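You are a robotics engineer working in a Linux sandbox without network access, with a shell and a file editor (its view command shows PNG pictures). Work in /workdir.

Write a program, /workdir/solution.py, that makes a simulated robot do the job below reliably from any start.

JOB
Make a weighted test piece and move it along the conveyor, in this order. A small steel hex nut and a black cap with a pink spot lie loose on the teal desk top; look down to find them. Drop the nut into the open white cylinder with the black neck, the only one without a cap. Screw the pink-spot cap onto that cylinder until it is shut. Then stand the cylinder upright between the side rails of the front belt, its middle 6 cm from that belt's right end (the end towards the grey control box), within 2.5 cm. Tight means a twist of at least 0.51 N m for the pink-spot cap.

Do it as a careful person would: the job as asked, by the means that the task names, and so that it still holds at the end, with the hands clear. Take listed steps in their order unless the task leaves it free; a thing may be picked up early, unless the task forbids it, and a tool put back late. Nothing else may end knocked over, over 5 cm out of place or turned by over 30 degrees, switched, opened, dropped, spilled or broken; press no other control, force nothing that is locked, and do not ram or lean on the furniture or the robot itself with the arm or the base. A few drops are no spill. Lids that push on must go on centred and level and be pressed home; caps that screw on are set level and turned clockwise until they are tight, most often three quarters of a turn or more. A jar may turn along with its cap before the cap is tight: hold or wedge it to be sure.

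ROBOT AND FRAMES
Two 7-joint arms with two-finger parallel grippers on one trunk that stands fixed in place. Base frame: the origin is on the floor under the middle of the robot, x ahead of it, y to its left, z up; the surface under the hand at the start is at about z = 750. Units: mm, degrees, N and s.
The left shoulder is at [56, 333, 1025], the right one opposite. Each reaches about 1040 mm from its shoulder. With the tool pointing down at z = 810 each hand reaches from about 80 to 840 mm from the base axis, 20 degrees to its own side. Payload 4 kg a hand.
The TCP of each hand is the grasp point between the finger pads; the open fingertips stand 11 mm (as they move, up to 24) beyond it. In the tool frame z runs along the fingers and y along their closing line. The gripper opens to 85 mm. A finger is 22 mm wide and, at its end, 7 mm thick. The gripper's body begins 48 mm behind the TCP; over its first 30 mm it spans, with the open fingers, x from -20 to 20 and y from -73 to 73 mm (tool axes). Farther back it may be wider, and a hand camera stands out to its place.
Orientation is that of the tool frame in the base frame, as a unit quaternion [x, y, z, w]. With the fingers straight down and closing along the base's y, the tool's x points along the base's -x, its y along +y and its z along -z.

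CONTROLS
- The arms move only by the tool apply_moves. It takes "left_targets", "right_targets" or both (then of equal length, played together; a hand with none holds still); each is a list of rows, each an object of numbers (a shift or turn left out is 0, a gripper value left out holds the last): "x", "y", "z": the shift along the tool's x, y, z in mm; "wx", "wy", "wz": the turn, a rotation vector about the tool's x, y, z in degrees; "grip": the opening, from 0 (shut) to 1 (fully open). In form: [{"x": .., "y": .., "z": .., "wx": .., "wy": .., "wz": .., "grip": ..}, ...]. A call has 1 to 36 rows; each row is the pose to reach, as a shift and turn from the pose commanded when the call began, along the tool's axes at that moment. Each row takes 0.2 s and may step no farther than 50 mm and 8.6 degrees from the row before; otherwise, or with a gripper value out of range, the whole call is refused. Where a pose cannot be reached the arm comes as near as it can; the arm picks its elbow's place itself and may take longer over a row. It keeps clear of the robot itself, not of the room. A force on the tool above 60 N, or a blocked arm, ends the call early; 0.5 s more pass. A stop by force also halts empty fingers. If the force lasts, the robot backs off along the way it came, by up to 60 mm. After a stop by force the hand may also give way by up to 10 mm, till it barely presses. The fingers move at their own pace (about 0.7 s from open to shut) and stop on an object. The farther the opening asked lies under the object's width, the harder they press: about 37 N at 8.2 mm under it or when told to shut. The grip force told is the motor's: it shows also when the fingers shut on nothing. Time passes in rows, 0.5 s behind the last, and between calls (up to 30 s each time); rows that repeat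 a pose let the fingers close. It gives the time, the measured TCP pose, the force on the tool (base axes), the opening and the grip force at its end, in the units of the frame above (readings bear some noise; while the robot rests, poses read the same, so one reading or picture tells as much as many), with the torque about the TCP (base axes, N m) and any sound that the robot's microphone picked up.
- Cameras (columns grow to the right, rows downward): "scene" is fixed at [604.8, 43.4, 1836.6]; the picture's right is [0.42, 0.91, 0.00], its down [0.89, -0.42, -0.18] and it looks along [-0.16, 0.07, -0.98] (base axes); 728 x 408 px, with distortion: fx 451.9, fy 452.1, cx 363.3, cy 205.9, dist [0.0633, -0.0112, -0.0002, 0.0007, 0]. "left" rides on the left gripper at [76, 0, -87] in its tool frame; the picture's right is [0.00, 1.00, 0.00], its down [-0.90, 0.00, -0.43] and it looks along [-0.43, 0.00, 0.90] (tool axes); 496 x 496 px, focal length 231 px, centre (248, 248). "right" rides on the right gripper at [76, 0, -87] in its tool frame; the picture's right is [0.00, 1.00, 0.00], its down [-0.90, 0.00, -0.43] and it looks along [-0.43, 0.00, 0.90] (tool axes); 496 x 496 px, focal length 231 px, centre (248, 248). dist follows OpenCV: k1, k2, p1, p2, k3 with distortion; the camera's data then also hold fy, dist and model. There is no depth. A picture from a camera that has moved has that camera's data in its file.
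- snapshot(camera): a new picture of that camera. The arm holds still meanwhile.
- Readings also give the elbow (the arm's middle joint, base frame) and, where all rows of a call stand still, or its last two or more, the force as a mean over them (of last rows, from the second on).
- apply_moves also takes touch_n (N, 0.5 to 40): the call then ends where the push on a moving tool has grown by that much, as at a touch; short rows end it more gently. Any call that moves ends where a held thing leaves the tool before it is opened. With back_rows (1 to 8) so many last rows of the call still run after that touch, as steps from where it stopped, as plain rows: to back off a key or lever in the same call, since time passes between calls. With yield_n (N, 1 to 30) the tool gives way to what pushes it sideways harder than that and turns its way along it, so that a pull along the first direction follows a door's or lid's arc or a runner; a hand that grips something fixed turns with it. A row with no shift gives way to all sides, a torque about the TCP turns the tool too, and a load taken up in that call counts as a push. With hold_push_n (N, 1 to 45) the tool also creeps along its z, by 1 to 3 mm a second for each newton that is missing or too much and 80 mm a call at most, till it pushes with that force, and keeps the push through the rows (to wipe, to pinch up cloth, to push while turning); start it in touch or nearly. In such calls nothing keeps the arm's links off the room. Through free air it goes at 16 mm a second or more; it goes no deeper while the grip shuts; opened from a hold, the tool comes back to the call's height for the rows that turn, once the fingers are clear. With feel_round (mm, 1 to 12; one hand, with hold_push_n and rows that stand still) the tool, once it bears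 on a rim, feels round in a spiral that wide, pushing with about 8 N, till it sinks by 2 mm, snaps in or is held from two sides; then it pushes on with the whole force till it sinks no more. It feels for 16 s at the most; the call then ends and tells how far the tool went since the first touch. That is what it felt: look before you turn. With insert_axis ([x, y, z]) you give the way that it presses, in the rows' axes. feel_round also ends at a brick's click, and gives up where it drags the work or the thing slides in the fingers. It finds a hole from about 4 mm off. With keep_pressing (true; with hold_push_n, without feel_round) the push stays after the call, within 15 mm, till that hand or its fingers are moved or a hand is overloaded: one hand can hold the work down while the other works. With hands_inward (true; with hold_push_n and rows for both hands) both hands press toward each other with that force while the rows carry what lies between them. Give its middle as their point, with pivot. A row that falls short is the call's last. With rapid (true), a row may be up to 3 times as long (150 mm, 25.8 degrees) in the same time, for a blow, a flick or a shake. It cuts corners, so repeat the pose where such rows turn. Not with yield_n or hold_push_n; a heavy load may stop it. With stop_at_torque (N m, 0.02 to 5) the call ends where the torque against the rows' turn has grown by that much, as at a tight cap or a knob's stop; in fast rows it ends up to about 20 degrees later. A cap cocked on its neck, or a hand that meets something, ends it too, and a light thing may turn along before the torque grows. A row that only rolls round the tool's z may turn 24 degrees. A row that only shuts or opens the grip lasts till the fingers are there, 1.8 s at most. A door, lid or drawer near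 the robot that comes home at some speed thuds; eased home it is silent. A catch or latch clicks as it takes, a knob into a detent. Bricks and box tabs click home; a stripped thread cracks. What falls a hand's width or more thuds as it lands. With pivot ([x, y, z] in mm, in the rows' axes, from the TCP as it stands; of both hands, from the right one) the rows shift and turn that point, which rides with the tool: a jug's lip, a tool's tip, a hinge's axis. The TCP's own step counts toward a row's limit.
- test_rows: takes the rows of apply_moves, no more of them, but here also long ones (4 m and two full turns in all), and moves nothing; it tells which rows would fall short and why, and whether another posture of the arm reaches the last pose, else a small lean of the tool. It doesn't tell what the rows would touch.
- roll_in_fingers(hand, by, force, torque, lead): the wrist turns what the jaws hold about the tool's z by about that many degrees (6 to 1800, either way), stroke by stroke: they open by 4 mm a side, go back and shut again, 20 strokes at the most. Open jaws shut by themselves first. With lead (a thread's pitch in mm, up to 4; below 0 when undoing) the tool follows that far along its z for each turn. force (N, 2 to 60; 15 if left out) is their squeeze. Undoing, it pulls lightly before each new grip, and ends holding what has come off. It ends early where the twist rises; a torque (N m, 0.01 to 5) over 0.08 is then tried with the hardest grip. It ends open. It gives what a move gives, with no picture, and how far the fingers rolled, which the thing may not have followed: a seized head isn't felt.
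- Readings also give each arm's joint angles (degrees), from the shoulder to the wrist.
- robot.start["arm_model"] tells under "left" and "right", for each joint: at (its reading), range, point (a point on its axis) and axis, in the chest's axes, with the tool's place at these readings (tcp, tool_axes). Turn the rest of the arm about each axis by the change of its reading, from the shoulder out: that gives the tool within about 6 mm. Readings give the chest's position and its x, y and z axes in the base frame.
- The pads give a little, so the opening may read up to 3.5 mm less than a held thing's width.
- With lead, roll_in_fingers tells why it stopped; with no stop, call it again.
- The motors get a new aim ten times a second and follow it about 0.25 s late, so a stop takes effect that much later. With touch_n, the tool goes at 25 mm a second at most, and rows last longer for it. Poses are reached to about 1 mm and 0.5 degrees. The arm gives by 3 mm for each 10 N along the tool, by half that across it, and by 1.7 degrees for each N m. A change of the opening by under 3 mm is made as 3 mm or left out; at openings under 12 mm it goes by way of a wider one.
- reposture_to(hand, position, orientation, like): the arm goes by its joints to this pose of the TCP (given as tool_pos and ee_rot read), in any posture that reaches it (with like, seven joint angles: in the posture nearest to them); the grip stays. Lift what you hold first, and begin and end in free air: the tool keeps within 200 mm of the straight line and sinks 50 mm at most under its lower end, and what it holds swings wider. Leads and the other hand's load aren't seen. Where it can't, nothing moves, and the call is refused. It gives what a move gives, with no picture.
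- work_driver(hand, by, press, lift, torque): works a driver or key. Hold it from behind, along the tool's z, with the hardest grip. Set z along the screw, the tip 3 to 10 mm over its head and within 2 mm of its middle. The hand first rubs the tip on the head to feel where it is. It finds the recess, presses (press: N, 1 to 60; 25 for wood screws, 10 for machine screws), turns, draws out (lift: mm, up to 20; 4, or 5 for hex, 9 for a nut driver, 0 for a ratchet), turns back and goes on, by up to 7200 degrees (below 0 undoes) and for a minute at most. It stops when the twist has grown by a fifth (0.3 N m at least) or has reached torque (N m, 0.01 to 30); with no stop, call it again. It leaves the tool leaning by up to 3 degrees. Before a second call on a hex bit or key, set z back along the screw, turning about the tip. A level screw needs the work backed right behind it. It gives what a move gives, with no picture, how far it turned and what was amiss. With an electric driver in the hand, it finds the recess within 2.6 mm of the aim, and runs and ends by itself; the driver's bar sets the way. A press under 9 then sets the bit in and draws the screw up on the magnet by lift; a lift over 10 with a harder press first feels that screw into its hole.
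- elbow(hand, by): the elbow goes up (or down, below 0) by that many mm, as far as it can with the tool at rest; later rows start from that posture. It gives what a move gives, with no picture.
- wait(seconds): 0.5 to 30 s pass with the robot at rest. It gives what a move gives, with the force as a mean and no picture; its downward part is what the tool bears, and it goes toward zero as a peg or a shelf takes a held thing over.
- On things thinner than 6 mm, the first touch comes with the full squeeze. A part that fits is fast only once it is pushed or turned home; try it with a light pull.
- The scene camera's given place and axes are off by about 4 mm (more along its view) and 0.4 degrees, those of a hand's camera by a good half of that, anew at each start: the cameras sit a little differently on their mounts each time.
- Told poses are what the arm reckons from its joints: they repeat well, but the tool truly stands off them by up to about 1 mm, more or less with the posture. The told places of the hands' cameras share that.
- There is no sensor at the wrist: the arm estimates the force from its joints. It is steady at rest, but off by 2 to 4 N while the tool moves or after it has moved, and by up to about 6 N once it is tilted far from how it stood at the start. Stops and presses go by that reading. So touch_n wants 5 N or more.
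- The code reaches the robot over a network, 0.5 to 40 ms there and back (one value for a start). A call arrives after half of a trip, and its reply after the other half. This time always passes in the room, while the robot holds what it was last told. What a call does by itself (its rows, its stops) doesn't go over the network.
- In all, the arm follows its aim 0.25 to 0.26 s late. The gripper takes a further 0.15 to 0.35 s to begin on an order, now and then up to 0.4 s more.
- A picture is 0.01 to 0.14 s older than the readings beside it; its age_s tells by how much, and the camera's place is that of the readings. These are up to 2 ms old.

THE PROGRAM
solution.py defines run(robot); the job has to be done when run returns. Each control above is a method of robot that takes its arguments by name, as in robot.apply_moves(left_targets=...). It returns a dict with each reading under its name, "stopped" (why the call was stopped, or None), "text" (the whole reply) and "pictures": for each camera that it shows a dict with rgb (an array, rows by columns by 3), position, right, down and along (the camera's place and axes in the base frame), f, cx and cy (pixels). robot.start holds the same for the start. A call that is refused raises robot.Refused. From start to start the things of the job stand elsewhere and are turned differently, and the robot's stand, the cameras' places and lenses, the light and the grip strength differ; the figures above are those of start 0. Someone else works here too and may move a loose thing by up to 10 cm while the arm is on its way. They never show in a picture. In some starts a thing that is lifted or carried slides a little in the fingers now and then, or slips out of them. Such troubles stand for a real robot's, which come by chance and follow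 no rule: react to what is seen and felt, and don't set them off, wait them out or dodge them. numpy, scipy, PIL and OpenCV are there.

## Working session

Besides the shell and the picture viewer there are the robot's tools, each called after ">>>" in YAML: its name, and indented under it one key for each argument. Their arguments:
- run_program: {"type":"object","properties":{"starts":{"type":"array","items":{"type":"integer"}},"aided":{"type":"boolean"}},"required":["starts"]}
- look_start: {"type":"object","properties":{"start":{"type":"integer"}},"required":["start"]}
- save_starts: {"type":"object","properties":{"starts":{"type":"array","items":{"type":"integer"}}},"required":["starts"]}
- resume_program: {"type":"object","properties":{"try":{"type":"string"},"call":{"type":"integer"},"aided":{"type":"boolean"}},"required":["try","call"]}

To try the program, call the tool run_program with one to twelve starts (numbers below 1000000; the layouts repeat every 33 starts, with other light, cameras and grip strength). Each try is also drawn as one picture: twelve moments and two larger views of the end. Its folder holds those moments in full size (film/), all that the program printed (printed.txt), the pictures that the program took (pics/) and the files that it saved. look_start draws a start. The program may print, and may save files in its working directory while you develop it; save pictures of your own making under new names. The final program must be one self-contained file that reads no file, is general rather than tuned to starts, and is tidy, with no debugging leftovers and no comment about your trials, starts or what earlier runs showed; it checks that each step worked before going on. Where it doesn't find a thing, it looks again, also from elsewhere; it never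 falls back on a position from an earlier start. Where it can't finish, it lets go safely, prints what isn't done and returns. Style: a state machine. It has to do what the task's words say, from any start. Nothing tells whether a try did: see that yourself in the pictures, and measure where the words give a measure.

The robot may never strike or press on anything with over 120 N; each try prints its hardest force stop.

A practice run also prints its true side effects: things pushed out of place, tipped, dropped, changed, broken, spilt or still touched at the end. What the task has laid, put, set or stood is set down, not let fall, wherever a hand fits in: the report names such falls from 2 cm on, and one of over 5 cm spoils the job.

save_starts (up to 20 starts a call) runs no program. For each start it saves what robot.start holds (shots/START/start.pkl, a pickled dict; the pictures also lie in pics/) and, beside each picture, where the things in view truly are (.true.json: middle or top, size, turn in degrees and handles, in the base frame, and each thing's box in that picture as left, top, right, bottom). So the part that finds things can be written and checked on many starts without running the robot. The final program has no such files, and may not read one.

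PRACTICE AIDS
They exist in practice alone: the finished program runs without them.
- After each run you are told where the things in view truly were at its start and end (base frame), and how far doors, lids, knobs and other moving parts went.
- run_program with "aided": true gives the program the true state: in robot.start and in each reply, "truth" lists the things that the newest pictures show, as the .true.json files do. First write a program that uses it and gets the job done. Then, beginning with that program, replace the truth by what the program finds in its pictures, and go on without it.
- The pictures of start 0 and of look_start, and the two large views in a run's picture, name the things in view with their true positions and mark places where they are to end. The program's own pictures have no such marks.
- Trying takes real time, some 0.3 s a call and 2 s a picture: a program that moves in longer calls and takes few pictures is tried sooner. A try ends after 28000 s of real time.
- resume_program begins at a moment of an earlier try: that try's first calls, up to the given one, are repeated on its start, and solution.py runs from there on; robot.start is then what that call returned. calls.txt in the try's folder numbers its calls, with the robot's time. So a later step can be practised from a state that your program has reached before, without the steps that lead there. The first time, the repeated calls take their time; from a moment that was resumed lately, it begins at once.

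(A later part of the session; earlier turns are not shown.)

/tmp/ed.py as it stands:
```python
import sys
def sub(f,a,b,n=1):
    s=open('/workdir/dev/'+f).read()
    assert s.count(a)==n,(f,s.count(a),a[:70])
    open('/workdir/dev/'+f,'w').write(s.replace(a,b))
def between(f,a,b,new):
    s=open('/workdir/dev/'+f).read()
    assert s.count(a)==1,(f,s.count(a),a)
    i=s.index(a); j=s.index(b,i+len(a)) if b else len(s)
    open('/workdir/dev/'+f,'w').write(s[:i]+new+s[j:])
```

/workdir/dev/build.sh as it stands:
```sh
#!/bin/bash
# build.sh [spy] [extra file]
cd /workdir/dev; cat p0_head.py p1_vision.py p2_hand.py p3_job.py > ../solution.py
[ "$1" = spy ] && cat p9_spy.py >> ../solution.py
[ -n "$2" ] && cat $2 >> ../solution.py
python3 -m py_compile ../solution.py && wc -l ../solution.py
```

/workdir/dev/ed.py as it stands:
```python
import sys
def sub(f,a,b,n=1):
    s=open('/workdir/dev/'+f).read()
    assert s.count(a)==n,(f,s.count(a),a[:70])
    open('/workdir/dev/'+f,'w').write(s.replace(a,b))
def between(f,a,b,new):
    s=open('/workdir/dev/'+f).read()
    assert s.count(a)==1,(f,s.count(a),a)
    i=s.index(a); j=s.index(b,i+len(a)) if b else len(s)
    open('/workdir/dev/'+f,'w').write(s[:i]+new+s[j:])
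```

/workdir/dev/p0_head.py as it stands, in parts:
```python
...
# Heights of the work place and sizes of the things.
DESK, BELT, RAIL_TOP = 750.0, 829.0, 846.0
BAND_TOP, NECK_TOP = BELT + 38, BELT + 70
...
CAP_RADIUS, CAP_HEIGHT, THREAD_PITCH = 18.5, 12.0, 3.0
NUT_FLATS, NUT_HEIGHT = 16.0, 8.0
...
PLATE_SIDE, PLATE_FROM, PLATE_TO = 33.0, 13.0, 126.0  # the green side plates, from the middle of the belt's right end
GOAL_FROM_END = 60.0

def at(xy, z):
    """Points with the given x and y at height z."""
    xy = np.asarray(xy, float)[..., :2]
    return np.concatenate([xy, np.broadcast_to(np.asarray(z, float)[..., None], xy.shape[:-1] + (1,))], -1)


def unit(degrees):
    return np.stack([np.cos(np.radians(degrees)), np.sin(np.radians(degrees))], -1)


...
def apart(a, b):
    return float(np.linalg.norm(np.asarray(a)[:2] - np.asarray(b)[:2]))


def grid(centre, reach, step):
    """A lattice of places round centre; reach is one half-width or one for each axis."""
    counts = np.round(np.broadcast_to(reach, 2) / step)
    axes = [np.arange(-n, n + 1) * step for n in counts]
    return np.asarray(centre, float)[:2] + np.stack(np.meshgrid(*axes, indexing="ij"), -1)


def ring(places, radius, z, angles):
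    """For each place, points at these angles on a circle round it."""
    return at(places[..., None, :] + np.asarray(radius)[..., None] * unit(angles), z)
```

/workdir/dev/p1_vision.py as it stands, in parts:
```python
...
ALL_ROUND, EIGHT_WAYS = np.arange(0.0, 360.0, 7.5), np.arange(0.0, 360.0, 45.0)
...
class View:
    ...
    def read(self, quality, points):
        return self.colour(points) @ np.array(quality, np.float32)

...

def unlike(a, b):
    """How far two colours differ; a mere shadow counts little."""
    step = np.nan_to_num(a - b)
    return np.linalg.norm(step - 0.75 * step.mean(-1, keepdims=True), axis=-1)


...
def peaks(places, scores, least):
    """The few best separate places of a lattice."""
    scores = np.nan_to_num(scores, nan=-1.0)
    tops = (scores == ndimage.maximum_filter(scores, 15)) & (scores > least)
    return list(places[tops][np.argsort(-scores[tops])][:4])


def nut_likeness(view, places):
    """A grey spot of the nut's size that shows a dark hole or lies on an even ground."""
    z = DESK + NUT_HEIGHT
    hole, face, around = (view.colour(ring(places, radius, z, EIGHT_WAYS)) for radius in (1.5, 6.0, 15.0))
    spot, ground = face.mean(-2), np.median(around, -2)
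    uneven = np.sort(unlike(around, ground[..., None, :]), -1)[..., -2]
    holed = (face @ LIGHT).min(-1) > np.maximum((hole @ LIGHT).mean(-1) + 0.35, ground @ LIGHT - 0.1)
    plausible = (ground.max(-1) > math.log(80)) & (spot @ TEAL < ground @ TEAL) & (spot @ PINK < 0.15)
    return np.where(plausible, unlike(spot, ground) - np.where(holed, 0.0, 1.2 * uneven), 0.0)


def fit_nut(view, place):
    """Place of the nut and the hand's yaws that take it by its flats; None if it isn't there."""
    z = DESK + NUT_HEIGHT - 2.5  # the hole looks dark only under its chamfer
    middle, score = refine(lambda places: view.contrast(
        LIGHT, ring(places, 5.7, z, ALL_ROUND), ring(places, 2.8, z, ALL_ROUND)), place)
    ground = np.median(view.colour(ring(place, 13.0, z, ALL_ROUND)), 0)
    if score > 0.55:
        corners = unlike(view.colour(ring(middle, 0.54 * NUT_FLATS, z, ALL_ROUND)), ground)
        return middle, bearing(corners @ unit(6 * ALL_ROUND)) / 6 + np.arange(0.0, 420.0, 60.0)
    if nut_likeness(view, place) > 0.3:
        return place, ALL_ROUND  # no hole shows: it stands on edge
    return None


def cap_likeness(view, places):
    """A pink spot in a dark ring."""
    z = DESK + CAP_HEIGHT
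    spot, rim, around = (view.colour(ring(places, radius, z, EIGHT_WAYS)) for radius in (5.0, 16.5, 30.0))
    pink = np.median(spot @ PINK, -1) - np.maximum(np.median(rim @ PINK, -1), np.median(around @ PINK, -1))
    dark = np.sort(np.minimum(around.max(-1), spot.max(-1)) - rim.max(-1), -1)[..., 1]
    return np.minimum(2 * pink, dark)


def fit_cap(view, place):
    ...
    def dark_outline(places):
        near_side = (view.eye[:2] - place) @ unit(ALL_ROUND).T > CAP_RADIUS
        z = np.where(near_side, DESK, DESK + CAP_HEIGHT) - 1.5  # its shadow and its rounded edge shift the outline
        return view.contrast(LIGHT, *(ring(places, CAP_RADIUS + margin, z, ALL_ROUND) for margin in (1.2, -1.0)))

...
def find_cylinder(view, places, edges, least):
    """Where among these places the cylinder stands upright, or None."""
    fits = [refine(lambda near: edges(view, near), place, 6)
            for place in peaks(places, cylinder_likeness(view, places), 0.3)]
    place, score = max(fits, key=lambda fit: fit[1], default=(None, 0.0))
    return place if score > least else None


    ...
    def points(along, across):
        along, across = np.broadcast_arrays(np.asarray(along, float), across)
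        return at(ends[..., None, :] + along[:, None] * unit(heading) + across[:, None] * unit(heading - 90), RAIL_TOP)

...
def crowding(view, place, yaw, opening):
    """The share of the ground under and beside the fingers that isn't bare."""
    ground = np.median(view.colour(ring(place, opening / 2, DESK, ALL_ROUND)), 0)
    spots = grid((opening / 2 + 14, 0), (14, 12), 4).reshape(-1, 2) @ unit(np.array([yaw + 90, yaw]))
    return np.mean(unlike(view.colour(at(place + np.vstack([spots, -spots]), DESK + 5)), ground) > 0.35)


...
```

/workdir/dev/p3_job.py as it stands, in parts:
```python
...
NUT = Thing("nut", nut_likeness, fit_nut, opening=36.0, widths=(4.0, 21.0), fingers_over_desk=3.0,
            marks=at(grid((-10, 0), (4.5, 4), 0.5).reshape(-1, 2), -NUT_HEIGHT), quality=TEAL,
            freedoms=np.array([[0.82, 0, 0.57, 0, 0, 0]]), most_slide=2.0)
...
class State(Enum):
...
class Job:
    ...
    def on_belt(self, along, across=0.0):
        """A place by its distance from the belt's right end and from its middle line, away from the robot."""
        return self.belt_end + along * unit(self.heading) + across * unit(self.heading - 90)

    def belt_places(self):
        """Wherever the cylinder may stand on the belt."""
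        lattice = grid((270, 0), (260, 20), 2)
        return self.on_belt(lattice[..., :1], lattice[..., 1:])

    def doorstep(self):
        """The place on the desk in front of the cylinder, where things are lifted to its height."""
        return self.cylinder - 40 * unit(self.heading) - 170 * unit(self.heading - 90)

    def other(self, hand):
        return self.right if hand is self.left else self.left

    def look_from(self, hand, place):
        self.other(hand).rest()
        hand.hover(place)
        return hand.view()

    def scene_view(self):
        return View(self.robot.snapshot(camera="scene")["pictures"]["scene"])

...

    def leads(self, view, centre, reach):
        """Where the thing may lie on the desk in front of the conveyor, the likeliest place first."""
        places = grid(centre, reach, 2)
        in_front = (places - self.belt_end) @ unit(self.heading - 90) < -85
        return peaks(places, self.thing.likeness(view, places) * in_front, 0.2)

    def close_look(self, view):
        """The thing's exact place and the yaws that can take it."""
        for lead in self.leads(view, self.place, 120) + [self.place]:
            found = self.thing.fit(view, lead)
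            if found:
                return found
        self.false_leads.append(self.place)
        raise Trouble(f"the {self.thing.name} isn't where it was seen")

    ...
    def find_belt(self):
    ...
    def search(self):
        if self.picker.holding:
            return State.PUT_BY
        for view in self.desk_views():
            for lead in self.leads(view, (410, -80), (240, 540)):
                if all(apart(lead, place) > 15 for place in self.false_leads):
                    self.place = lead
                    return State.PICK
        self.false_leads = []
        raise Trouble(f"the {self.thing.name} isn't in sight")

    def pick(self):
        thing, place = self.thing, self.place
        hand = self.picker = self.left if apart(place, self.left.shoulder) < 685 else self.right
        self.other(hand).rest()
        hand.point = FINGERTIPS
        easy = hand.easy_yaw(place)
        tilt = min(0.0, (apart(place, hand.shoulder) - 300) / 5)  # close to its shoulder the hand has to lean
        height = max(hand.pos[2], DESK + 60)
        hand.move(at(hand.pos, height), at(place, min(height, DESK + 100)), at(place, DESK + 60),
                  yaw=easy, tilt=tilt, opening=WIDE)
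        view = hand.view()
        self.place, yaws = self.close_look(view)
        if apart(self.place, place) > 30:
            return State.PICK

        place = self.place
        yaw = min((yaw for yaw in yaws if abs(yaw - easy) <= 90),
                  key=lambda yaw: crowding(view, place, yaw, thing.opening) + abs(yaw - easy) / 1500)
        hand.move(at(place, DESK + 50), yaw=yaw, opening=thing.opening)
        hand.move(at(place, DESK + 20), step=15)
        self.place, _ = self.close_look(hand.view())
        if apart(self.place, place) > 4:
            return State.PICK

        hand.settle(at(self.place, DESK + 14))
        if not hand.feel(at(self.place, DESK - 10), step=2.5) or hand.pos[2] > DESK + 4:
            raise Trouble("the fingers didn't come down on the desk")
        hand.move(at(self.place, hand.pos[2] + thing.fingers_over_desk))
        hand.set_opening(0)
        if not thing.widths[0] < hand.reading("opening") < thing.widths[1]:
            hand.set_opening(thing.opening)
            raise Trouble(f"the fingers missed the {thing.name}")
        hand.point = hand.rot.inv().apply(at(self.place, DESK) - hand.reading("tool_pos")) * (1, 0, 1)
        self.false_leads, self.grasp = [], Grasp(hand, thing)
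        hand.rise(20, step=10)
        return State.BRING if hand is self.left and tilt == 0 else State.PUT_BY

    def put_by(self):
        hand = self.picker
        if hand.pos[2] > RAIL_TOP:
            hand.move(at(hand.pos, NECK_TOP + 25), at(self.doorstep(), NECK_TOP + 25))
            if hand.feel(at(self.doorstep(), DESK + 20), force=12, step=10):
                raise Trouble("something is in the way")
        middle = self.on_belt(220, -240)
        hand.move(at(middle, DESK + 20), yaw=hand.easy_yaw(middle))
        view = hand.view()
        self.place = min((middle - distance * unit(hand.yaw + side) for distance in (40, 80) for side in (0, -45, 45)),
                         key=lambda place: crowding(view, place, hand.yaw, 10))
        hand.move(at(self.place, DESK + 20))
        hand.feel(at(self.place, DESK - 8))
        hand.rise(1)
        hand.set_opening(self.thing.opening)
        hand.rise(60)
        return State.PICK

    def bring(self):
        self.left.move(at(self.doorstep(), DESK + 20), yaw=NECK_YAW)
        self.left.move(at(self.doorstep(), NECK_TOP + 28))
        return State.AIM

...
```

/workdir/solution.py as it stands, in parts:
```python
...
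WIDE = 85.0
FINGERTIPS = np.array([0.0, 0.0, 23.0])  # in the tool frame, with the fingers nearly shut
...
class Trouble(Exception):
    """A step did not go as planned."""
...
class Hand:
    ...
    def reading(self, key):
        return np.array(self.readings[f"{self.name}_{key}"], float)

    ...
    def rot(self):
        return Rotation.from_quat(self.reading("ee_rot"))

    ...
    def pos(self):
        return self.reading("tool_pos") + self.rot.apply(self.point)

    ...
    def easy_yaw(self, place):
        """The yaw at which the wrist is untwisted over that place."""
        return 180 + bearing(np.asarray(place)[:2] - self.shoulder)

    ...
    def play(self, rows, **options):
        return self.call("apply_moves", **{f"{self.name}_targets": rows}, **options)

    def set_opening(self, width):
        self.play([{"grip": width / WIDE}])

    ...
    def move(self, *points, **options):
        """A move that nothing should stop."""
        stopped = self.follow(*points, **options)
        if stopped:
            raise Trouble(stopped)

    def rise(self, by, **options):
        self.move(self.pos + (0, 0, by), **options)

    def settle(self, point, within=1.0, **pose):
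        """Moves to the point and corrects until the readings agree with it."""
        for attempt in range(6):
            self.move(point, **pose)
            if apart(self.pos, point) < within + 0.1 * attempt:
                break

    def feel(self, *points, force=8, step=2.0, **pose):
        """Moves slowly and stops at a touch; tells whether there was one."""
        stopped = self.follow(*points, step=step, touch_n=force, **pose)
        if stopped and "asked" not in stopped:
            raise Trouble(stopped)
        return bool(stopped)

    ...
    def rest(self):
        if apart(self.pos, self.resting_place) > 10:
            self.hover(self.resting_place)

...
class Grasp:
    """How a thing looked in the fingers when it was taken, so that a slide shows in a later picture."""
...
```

View /workdir/runs/025_start36/film.png

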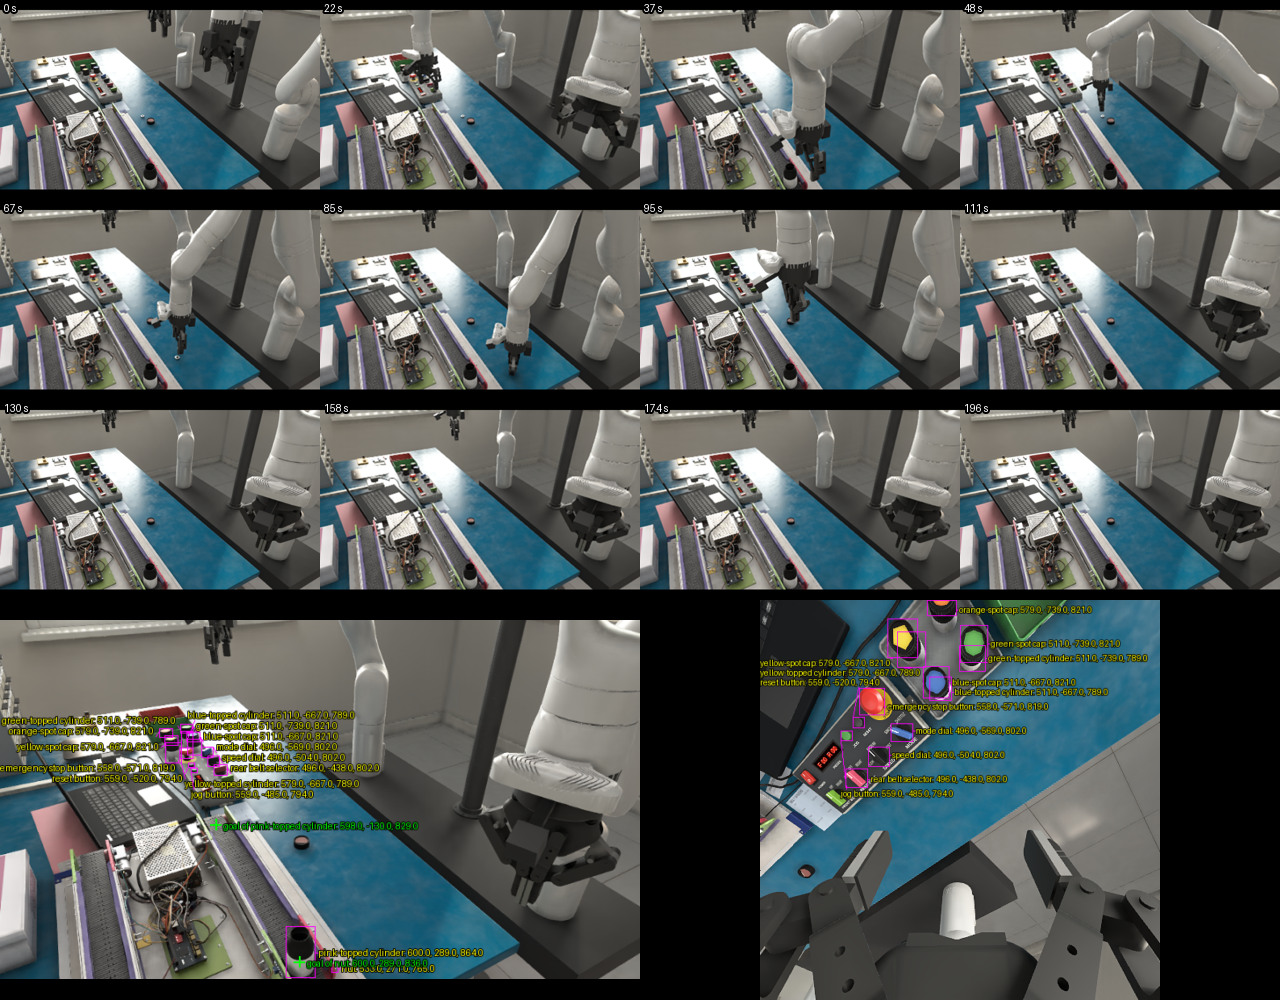

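```bash
cd /workdir && cat runs/025_start36/calls.txt | cut -c1-150; ls runs/025_start36/pics runs/025_start36/film; cat dev/mont.py dev/vt.py
```

```text
1 7.5 s reposture_to
2 16.3 s reposture_to
3 18.3 s apply_moves
4 18.3 s snapshot
5 20.7 s apply_moves
6 20.8 s snapshot
7 22.0 s apply_moves
8 22.1 s snapshot
9 24.3 s apply_moves
10 24.4 s snapshot
11 26.2 s apply_moves
12 29.8 s reposture_to
13 32.2 s reposture_to
14 32.2 s snapshot
15 34.4 s apply_moves
16 34.4 s snapshot
17 36.8 s apply_moves
18 36.8 s snapshot
19 38.0 s apply_moves
20 38.0 s snapshot
21 40.2 s apply_moves
22 40.2 s snapshot
23 42.1 s apply_moves
24 42.1 s snapshot
25 43.2 s apply_moves
26 43.3 s snapshot
27 47.0 s apply_moves
28 47.1 s snapshot
29 48.5 s apply_moves
30 49.4 s apply_moves
31 49.5 s snapshot
32 50.2 s apply_moves
33 52.9 s apply_moves
34 53.6 s apply_moves
35 55.0 s apply_moves
36 55.0 s snapshot
37 56.1 s apply_moves
38 58.7 s apply_moves
39 60.6 s apply_moves
40 63.1 s reposture_to
41 63.1 s snapshot
42 67.3 s apply_moves
43 67.3 s snapshot
44 69.1 s apply_moves
45 70.2 s apply_moves
46 70.2 s snapshot
47 72.0 s apply_moves
48 73.8 s reposture_to
49 73.8 s snapshot
50 77.0 s apply_moves
51 77.0 s snapshot
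52 78.4 s apply_moves
53 79.5 s apply_moves
54 79.6 s snapshot
55 80.3 s apply_moves
56 82.8 s apply_moves
57 83.5 s apply_moves
58 84.8 s apply_moves
59 84.8 s snapshot
60 86.0 s apply_moves
61 88.3 s apply_moves
62 89.6 s apply_moves
63 91.0 s apply_moves
64 91.9 s apply_moves
65 94.4 s reposture_to
66 94.5 s snapshot
67 95.1 s snapshot
68 100.1 s reposture_to
69 100.1 s snapshot
70 105.5 s reposture_to
71 108.0 s reposture_to
72 108.0 s snapshot
73 111.2 s reposture_to
74 113.4 s reposture_to
75 113.4 s snapshot
76 116.1 s reposture_to
77 120.5 s reposture_to
78 120.6 s snapshot
79 124.6 s reposture_to
80 124.7 s snapshot
81 127.9 s reposture_to
82 128.7 s reposture_to
83 128.7 s snapshot
84 129.5 s snapshot
85 135.1 s reposture_to
86 135.1 s snapshot
87 140.5 s reposture_to
88 142.3 s reposture_to
89 142.3 s snapshot
90 144.7 s reposture_to
91 146.9 s reposture_to
92 147.0 s snapshot
93 149.8 s reposture_to
94 154.3 s reposture_to
95 154.3 s snapshot
96 158.5 s reposture_to
97 158.5 s snapshot
98 161.7 s reposture_to
99 162.5 s reposture_to
100 162.5 s snapshot
101 163.1 s snapshot
102 168.4 s reposture_to
103 168.5 s snapshot
104 173.7 s reposture_to
105 176.2 s reposture_to
106 176.2 s snapshot
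107 179.2 s reposture_to
108 181.4 s reposture_to
109 181.5 s snapshot
110 184.3 s reposture_to
111 188.8 s reposture_to
112 188.8 s snapshot
113 192.9 s reposture_to
114 192.9 s snapshot
115 196.2 s reposture_to
runs/025_start36/film:
00_0s.png
01_22s.png
02_37s.png
03_48s.png
04_67s.png
05_85s.png
06_95s.png
07_111s.png
08_130s.png
09_158s.png
10_174s.png
11_196s.png

runs/025_start36/pics:
000_left.json
000_left.png
000_right.json
000_right.png
000_scene.json
000_scene.png
006_right.json
006_right.png
008_right.json
008_right.png
011_right.json
011_right.png
013_right.json
013_right.png
018_left.json
018_left.png
020_left.json
020_left.png
023_left.json
023_left.png
025_left.json
025_left.png
027_left.json
027_left.png
030_left.json
030_left.png
032_scene.json
032_scene.png
034_left.json
034_left.png
038_left.json
038_left.png
044_left.json
044_left.png
050_left.json
050_left.png
053_left.json
053_left.png
056_left.json
056_left.png
060_left.json
060_left.png
062_left.json
062_left.png
066_left.json
066_left.png
072_left.json
072_left.png
080_left.json
080_left.png
081_scene.json
081_scene.png
083_left.json
083_left.png
088_right.json
088_right.png
092_left.json
092_left.png
096_right.json
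096_right.png
098_right.json
098_right.png
102_left.json
102_left.png
103_scene.json
103_scene.png
105_left.json
105_left.png
109_right.json
109_right.png
112_left.json
112_left.png
116_right.json
116_right.png
119_right.json
119_right.png
122_left.json
122_left.png
123_scene.json
123_scene.png
125_left.json
125_left.png
129_right.json
129_right.png
132_left.json
132_left.png
136_right.json
136_right.png
138_right.json
138_right.png
import sys
from PIL import Image
# usage: mont.py out cols scale files...
out,cols,sc=sys.argv[1],int(sys.argv[2]),float(sys.argv[3])
ims=[Image.open(f).convert('RGB') for f in sys.argv[4:]]
ims=[i.resize((int(i.width*sc),int(i.height*sc)),Image.LANCZOS) for i in ims]
w=max(i.width for i in ims);h=max(i.height for i in ims)
W=Image.new('RGB',(w*cols,h*((len(ims)+cols-1)//cols)))
for k,i in enumerate(ims): W.paste(i,((k%cols)*w,(k//cols)*h))
W.save(out)
import sys,glob,json,time; sys.path.insert(0,'/workdir/dev')
from cam import load,project,plane,Image
exec(open('/workdir/dev/p0_head.py').read()); exec(open('/workdir/dev/p1_vision.py').read())
np.set_printoptions(precision=2,suppress=True,linewidth=200)
def truth(s):
    T={}
    for f in glob.glob(f'/workdir/shots/{s}/pics/*.true.json'):
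        j=json.load(open(f)); j=j if isinstance(j,list) else j.get('things',j)
        for t in j:
            n={'nut':'nut','pink-spot cap':'cap','pink-topped cylinder':'cyl','front belt right end':'goal'}.get(t['name'])
            if n: T[n]=(t.get('centre') or t['top'])+[t['yaw']]
    return T
def pics(pat): 
    for f in sorted(glob.glob(pat+'.png')): yield f[:-4],load(f[:-4])
```

```bash
cd /workdir && python3 dev/mont.py /tmp/m.png 2 1.4 runs/025_start36/pics/{080_left,092_left,060_left,062_left}.png
```

```text
(no output)
```

View /tmp/m.png

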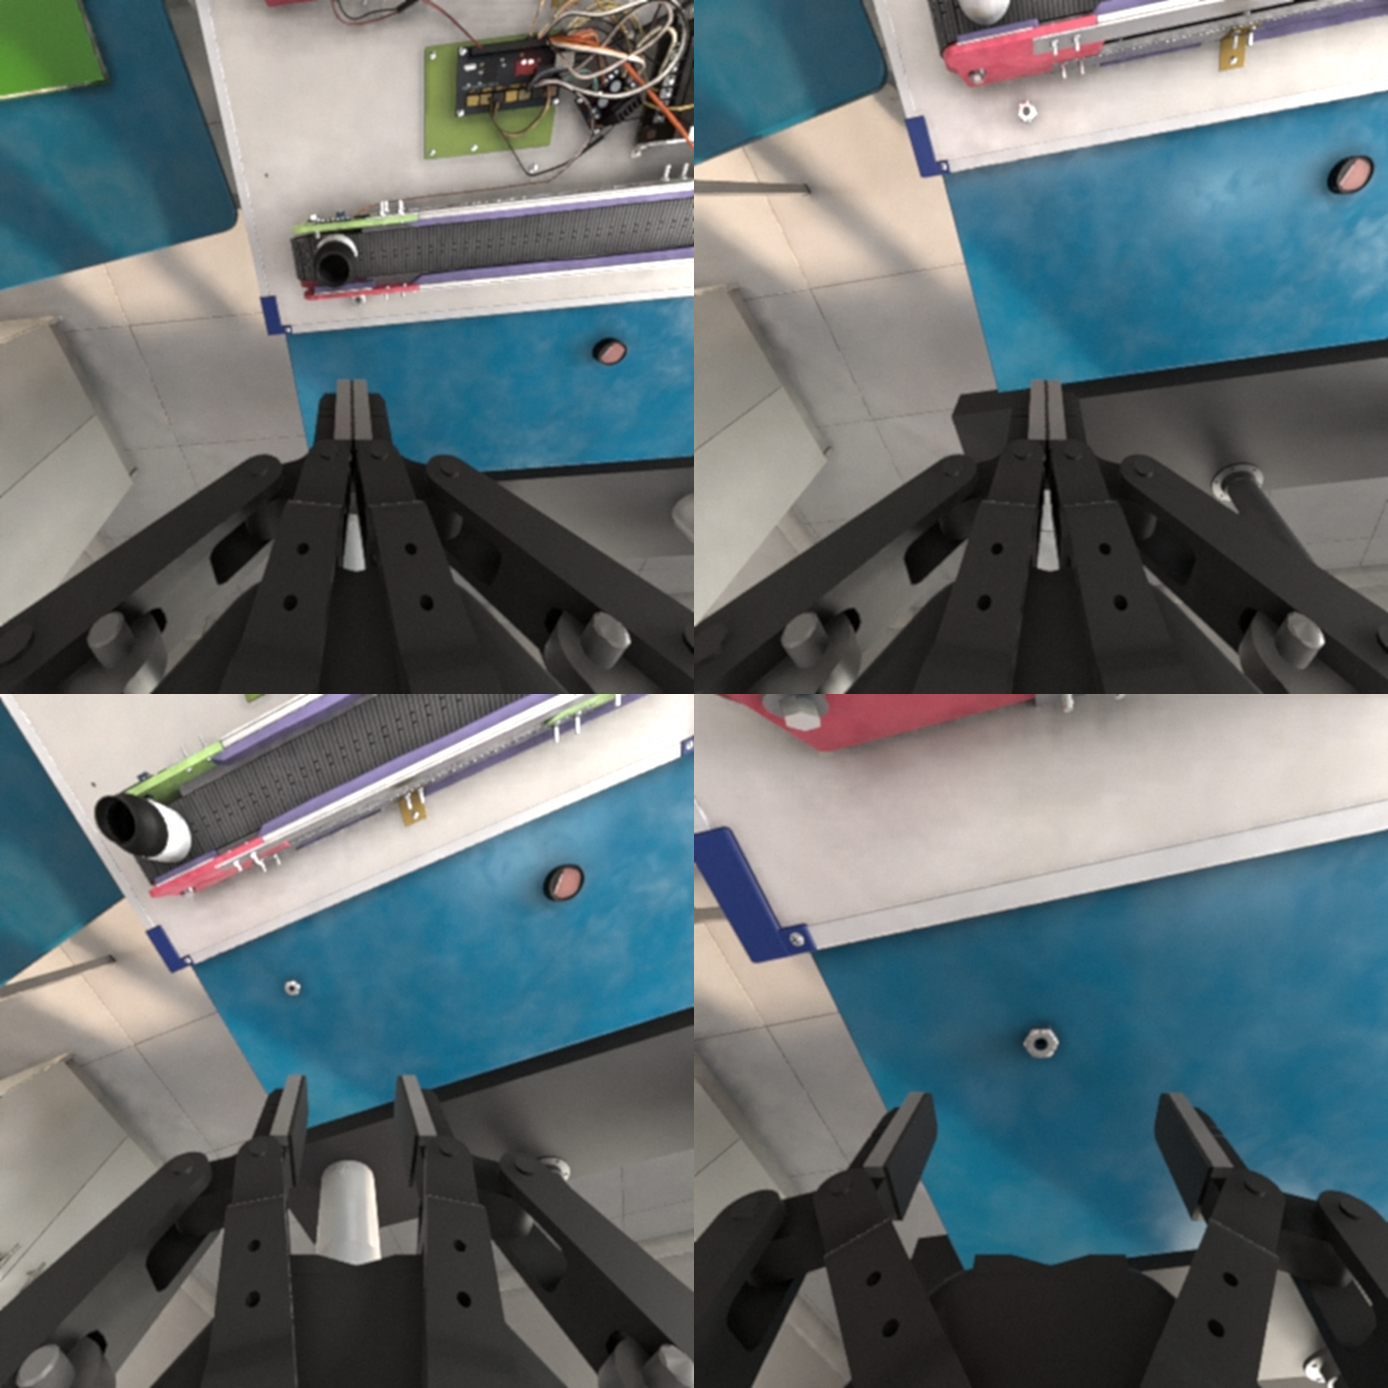

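```bash
cd /workdir && cp solution.py dev/clean_v1.py && cat > /tmp/e.py <<'EOF'
exec(open('/workdir/dev/ed.py').read())
sub('p0_head.py','DESK, BELT, RAIL_TOP = 750.0, 829.0, 846.0','DESK, BOARD, BELT, RAIL_TOP = 750.0, 761.0, 829.0, 846.0')
sub('p0_head.py','GOAL_FROM_END = 60.0','''BELT_LENGTH, RAIL_SIDE, FRAME_SIDE, BOARD_FRONT = 525.0, 23.0, 36.0, 110.0
GOAL_FROM_END = 60.0''')
V='p1_vision.py'
sub(V,'''def unlike(a, b):''','''class GroundView(View):
    """A view in which heights count from the ground under each place; loose things are looked for in it."""

    def __init__(self, view, ground):
        super().__init__(view.picture)
        self.eye, self.ground = view.eye, ground

    def colour(self, points):
        return super().colour(at(points, points[..., 2] + self.ground(points)))


def unlike(a, b):''')
sub(V,'''    z = DESK + NUT_HEIGHT
    hole, face, around = (view.colour(ring(places, radius, z, EIGHT_WAYS))''','''    hole, face, around = (view.colour(ring(places, radius, NUT_HEIGHT, EIGHT_WAYS))''')
sub(V,'z = DESK + NUT_HEIGHT - 2.5','z = NUT_HEIGHT - 2.5')
sub(V,'''    z = DESK + CAP_HEIGHT
    spot, rim, around = (view.colour(ring(places, radius, z, EIGHT_WAYS))''','''    spot, rim, around = (view.colour(ring(places, radius, CAP_HEIGHT, EIGHT_WAYS))''')
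sub(V,'np.where(near_side, DESK, DESK + CAP_HEIGHT)','np.where(near_side, 0.0, CAP_HEIGHT)')
sub(V,'opening / 2, DESK, ALL_ROUND','opening / 2, 0.0, ALL_ROUND')
sub(V,'DESK + 5)), ground)','5.0)), ground)')
J='p3_job.py'
sub(J,'''    def belt_places(self):''','''    def off_belt_end(self, places):
        """The reverse of on_belt."""
        offsets = np.asarray(places)[..., :2] - self.belt_end
        return offsets @ unit(self.heading), offsets @ unit(self.heading - 90)

    def ground(self, places):
        """The height of what a loose thing lies on there: the desk, the conveyor's base board or the belt."""
        along, across = self.off_belt_end(places)
        return np.select([(across < -BOARD_FRONT) | (along < -30), (abs(across) > FRAME_SIDE) | (along > BELT_LENGTH)],
                         [DESK, BOARD], BELT)

    def belt_places(self):''')
between(J,'    def leads(self','    def close_look','''    def leads(self, view, centre, reach):
        """Where the thing may lie, the likeliest place first."""
        places = grid(centre, reach, 2)
        along, across = self.off_belt_end(places)
        beside_conveyor = (along > 0) & (along < BELT_LENGTH + 30)
        open_ground = (across < -85) | beside_conveyor & ((across < -FRAME_SIDE - 6) | (abs(across) < RAIL_SIDE - 4))
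        return peaks(places, self.thing.likeness(view, places) * open_ground, 0.2)

''')
sub(J,'self.leads(view, (410, -80), (240, 540))','self.leads(GroundView(view, self.ground), (460, -80), (290, 540))')
between(J,'    def pick(self):','    def put_by','''    def pick(self):
        def over(height):
            return at(place + (height - 14) * math.tan(math.radians(tilt)) * unit(easy), ground + height)

        thing, place, ground = self.thing, self.place, self.ground(self.place)
        hand = self.picker = self.left if ground > DESK or apart(place, self.left.shoulder) < 685 else self.right
        self.other(hand).rest()
        if ground == DESK:  # close to its shoulder the hand has to lean
            easy, leeway, tilt = hand.easy_yaw(place), 90, min(0.0, (apart(place, hand.shoulder) - 300) / 5)
        else:  # the fingers close along the conveyor; beside it the hand leans away from it
            easy, leeway, tilt = self.heading + 90, 0, 35.0 * (ground == BOARD)
        hand.point = FINGERTIPS - (tilt / 4, 0, 0)
        clear = 100 if ground == DESK else NECK_TOP + 30 - ground
        hand.move(at(hand.pos, max(hand.pos[2], ground + clear)), over(clear), yaw=easy, tilt=tilt, opening=WIDE)
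        hand.move(over(60))
        view = GroundView(hand.view(), self.ground)
        self.place, yaws = self.close_look(view)
        if apart(self.place, place) > 30:
            return State.PICK

        place = self.place
        yaw = min((yaw for yaw in yaws if abs(yaw - easy) <= leeway), default=easy,
                  key=lambda yaw: crowding(view, place, yaw, thing.opening) + abs(yaw - easy) / 1500)
        hand.move(over(50), yaw=yaw, opening=thing.opening)
        hand.move(over(20), step=15)
        self.place, _ = self.close_look(GroundView(hand.view(), self.ground))
        if apart(self.place, place) > 4:
            return State.PICK

        hand.settle(at(self.place, ground + 14))
        if not hand.feel(at(self.place, ground - 10), step=2.5) or hand.pos[2] > ground + 4:
            raise Trouble("the fingers didn't come down beside it")
        hand.move(at(self.place, hand.pos[2] + thing.fingers_over_desk))
        hand.set_opening(0)
        if not thing.widths[0] < hand.reading("opening") < thing.widths[1]:
            hand.set_opening(thing.opening)
            raise Trouble(f"the fingers missed the {thing.name}")
        hand.point = hand.rot.inv().apply(at(self.place, ground) - hand.reading("tool_pos")) * (1, 0, 1)
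        self.false_leads, self.grasp = [], Grasp(hand, thing)
        hand.rise(20, step=10)
        return State.BRING if hand is self.left and tilt == 0 and ground == DESK else State.PUT_BY

''')
sub(J,'''        view = hand.view()
        self.place = min((middle''','''        view = GroundView(hand.view(), self.ground)
        self.place = min((middle''')
EOF
python3 /tmp/e.py && cat > dev/x_fall.py <<'EOF'

def body(j):
    s=j.robot; rng=np.random.default_rng(int(abs(s.start['left_tool_pos'][0])*10)+SEED)
    j.find_belt(); j.find_cylinder()
    j.thing=THING; key=THING.name
    look=j.close_look
    def cl(view):
        t=np.array(s.T[key][:2])
        try:
            r=look(view)
            if apart(r[0],t)<5: return r
            print('WRONG',np.round(r[0]),t,s.n-1)
        except Trouble: print('MISS',s.n-1)
        return t,ALL_ROUND
    j.close_look=cl
    j.scene_view()
    for k in range(N):
        st=State.PICK; j.place=np.array(s.T[key][:2])
        for _ in range(8):
            try: st=getattr(j,st.name.lower())()
            except Trouble as t:
                print('T',str(t)[:70]); j.look_from(j.left,j.doorstep()); j.scene_view(); j.place=np.array(s.T[key][:2]); st=State.PICK
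            if st is State.BRING: break
        else: return
        try:
            j.bring()
            L=j.left; d=L.rot.inv().apply(at(j.cylinder,NECK_TOP+42)-L.pos); n=5
            rows=[dict(zip('xyz',map(float,d*i/n))) for i in range(0,n+1)]
            r=int(rng.choice([2,3,3,4,4])); rows[r]['grip']=.7
            L.play(rows+rows[-1:]*4)
        except Trouble as t: print('T',str(t)[:70]); r=-1
        s.wait(seconds=1)
        L=j.left; L.point=FINGERTIPS
        L.move(at(L.pos,NECK_TOP+45),at(j.cylinder,NECK_TOP+45),opening=WIDE); L.view()
        L.move(at(j.cylinder-120*unit(j.heading-90),NECK_TOP+30),yaw=180,tilt=25); L.view()
        j.look_from(j.left,j.doorstep()); j.scene_view()
        t=s.T[key]; a,c=j.off_belt_end(t); a-=j.off_belt_end(j.cylinder)[0]
        print('DROP',r,round(a),round(c),round(t[2]),round(t[4]),'pic',s.n-2)
        if t[2]<740 or not (c<-44 and t[2]<775 or abs(c)<23 and a<-90 and t[2]>820): return
SEED=0; N=6; THING=NUT
EOF
dev/build.sh spy x_fall.py
```

```text
1065 ../solution.py
```

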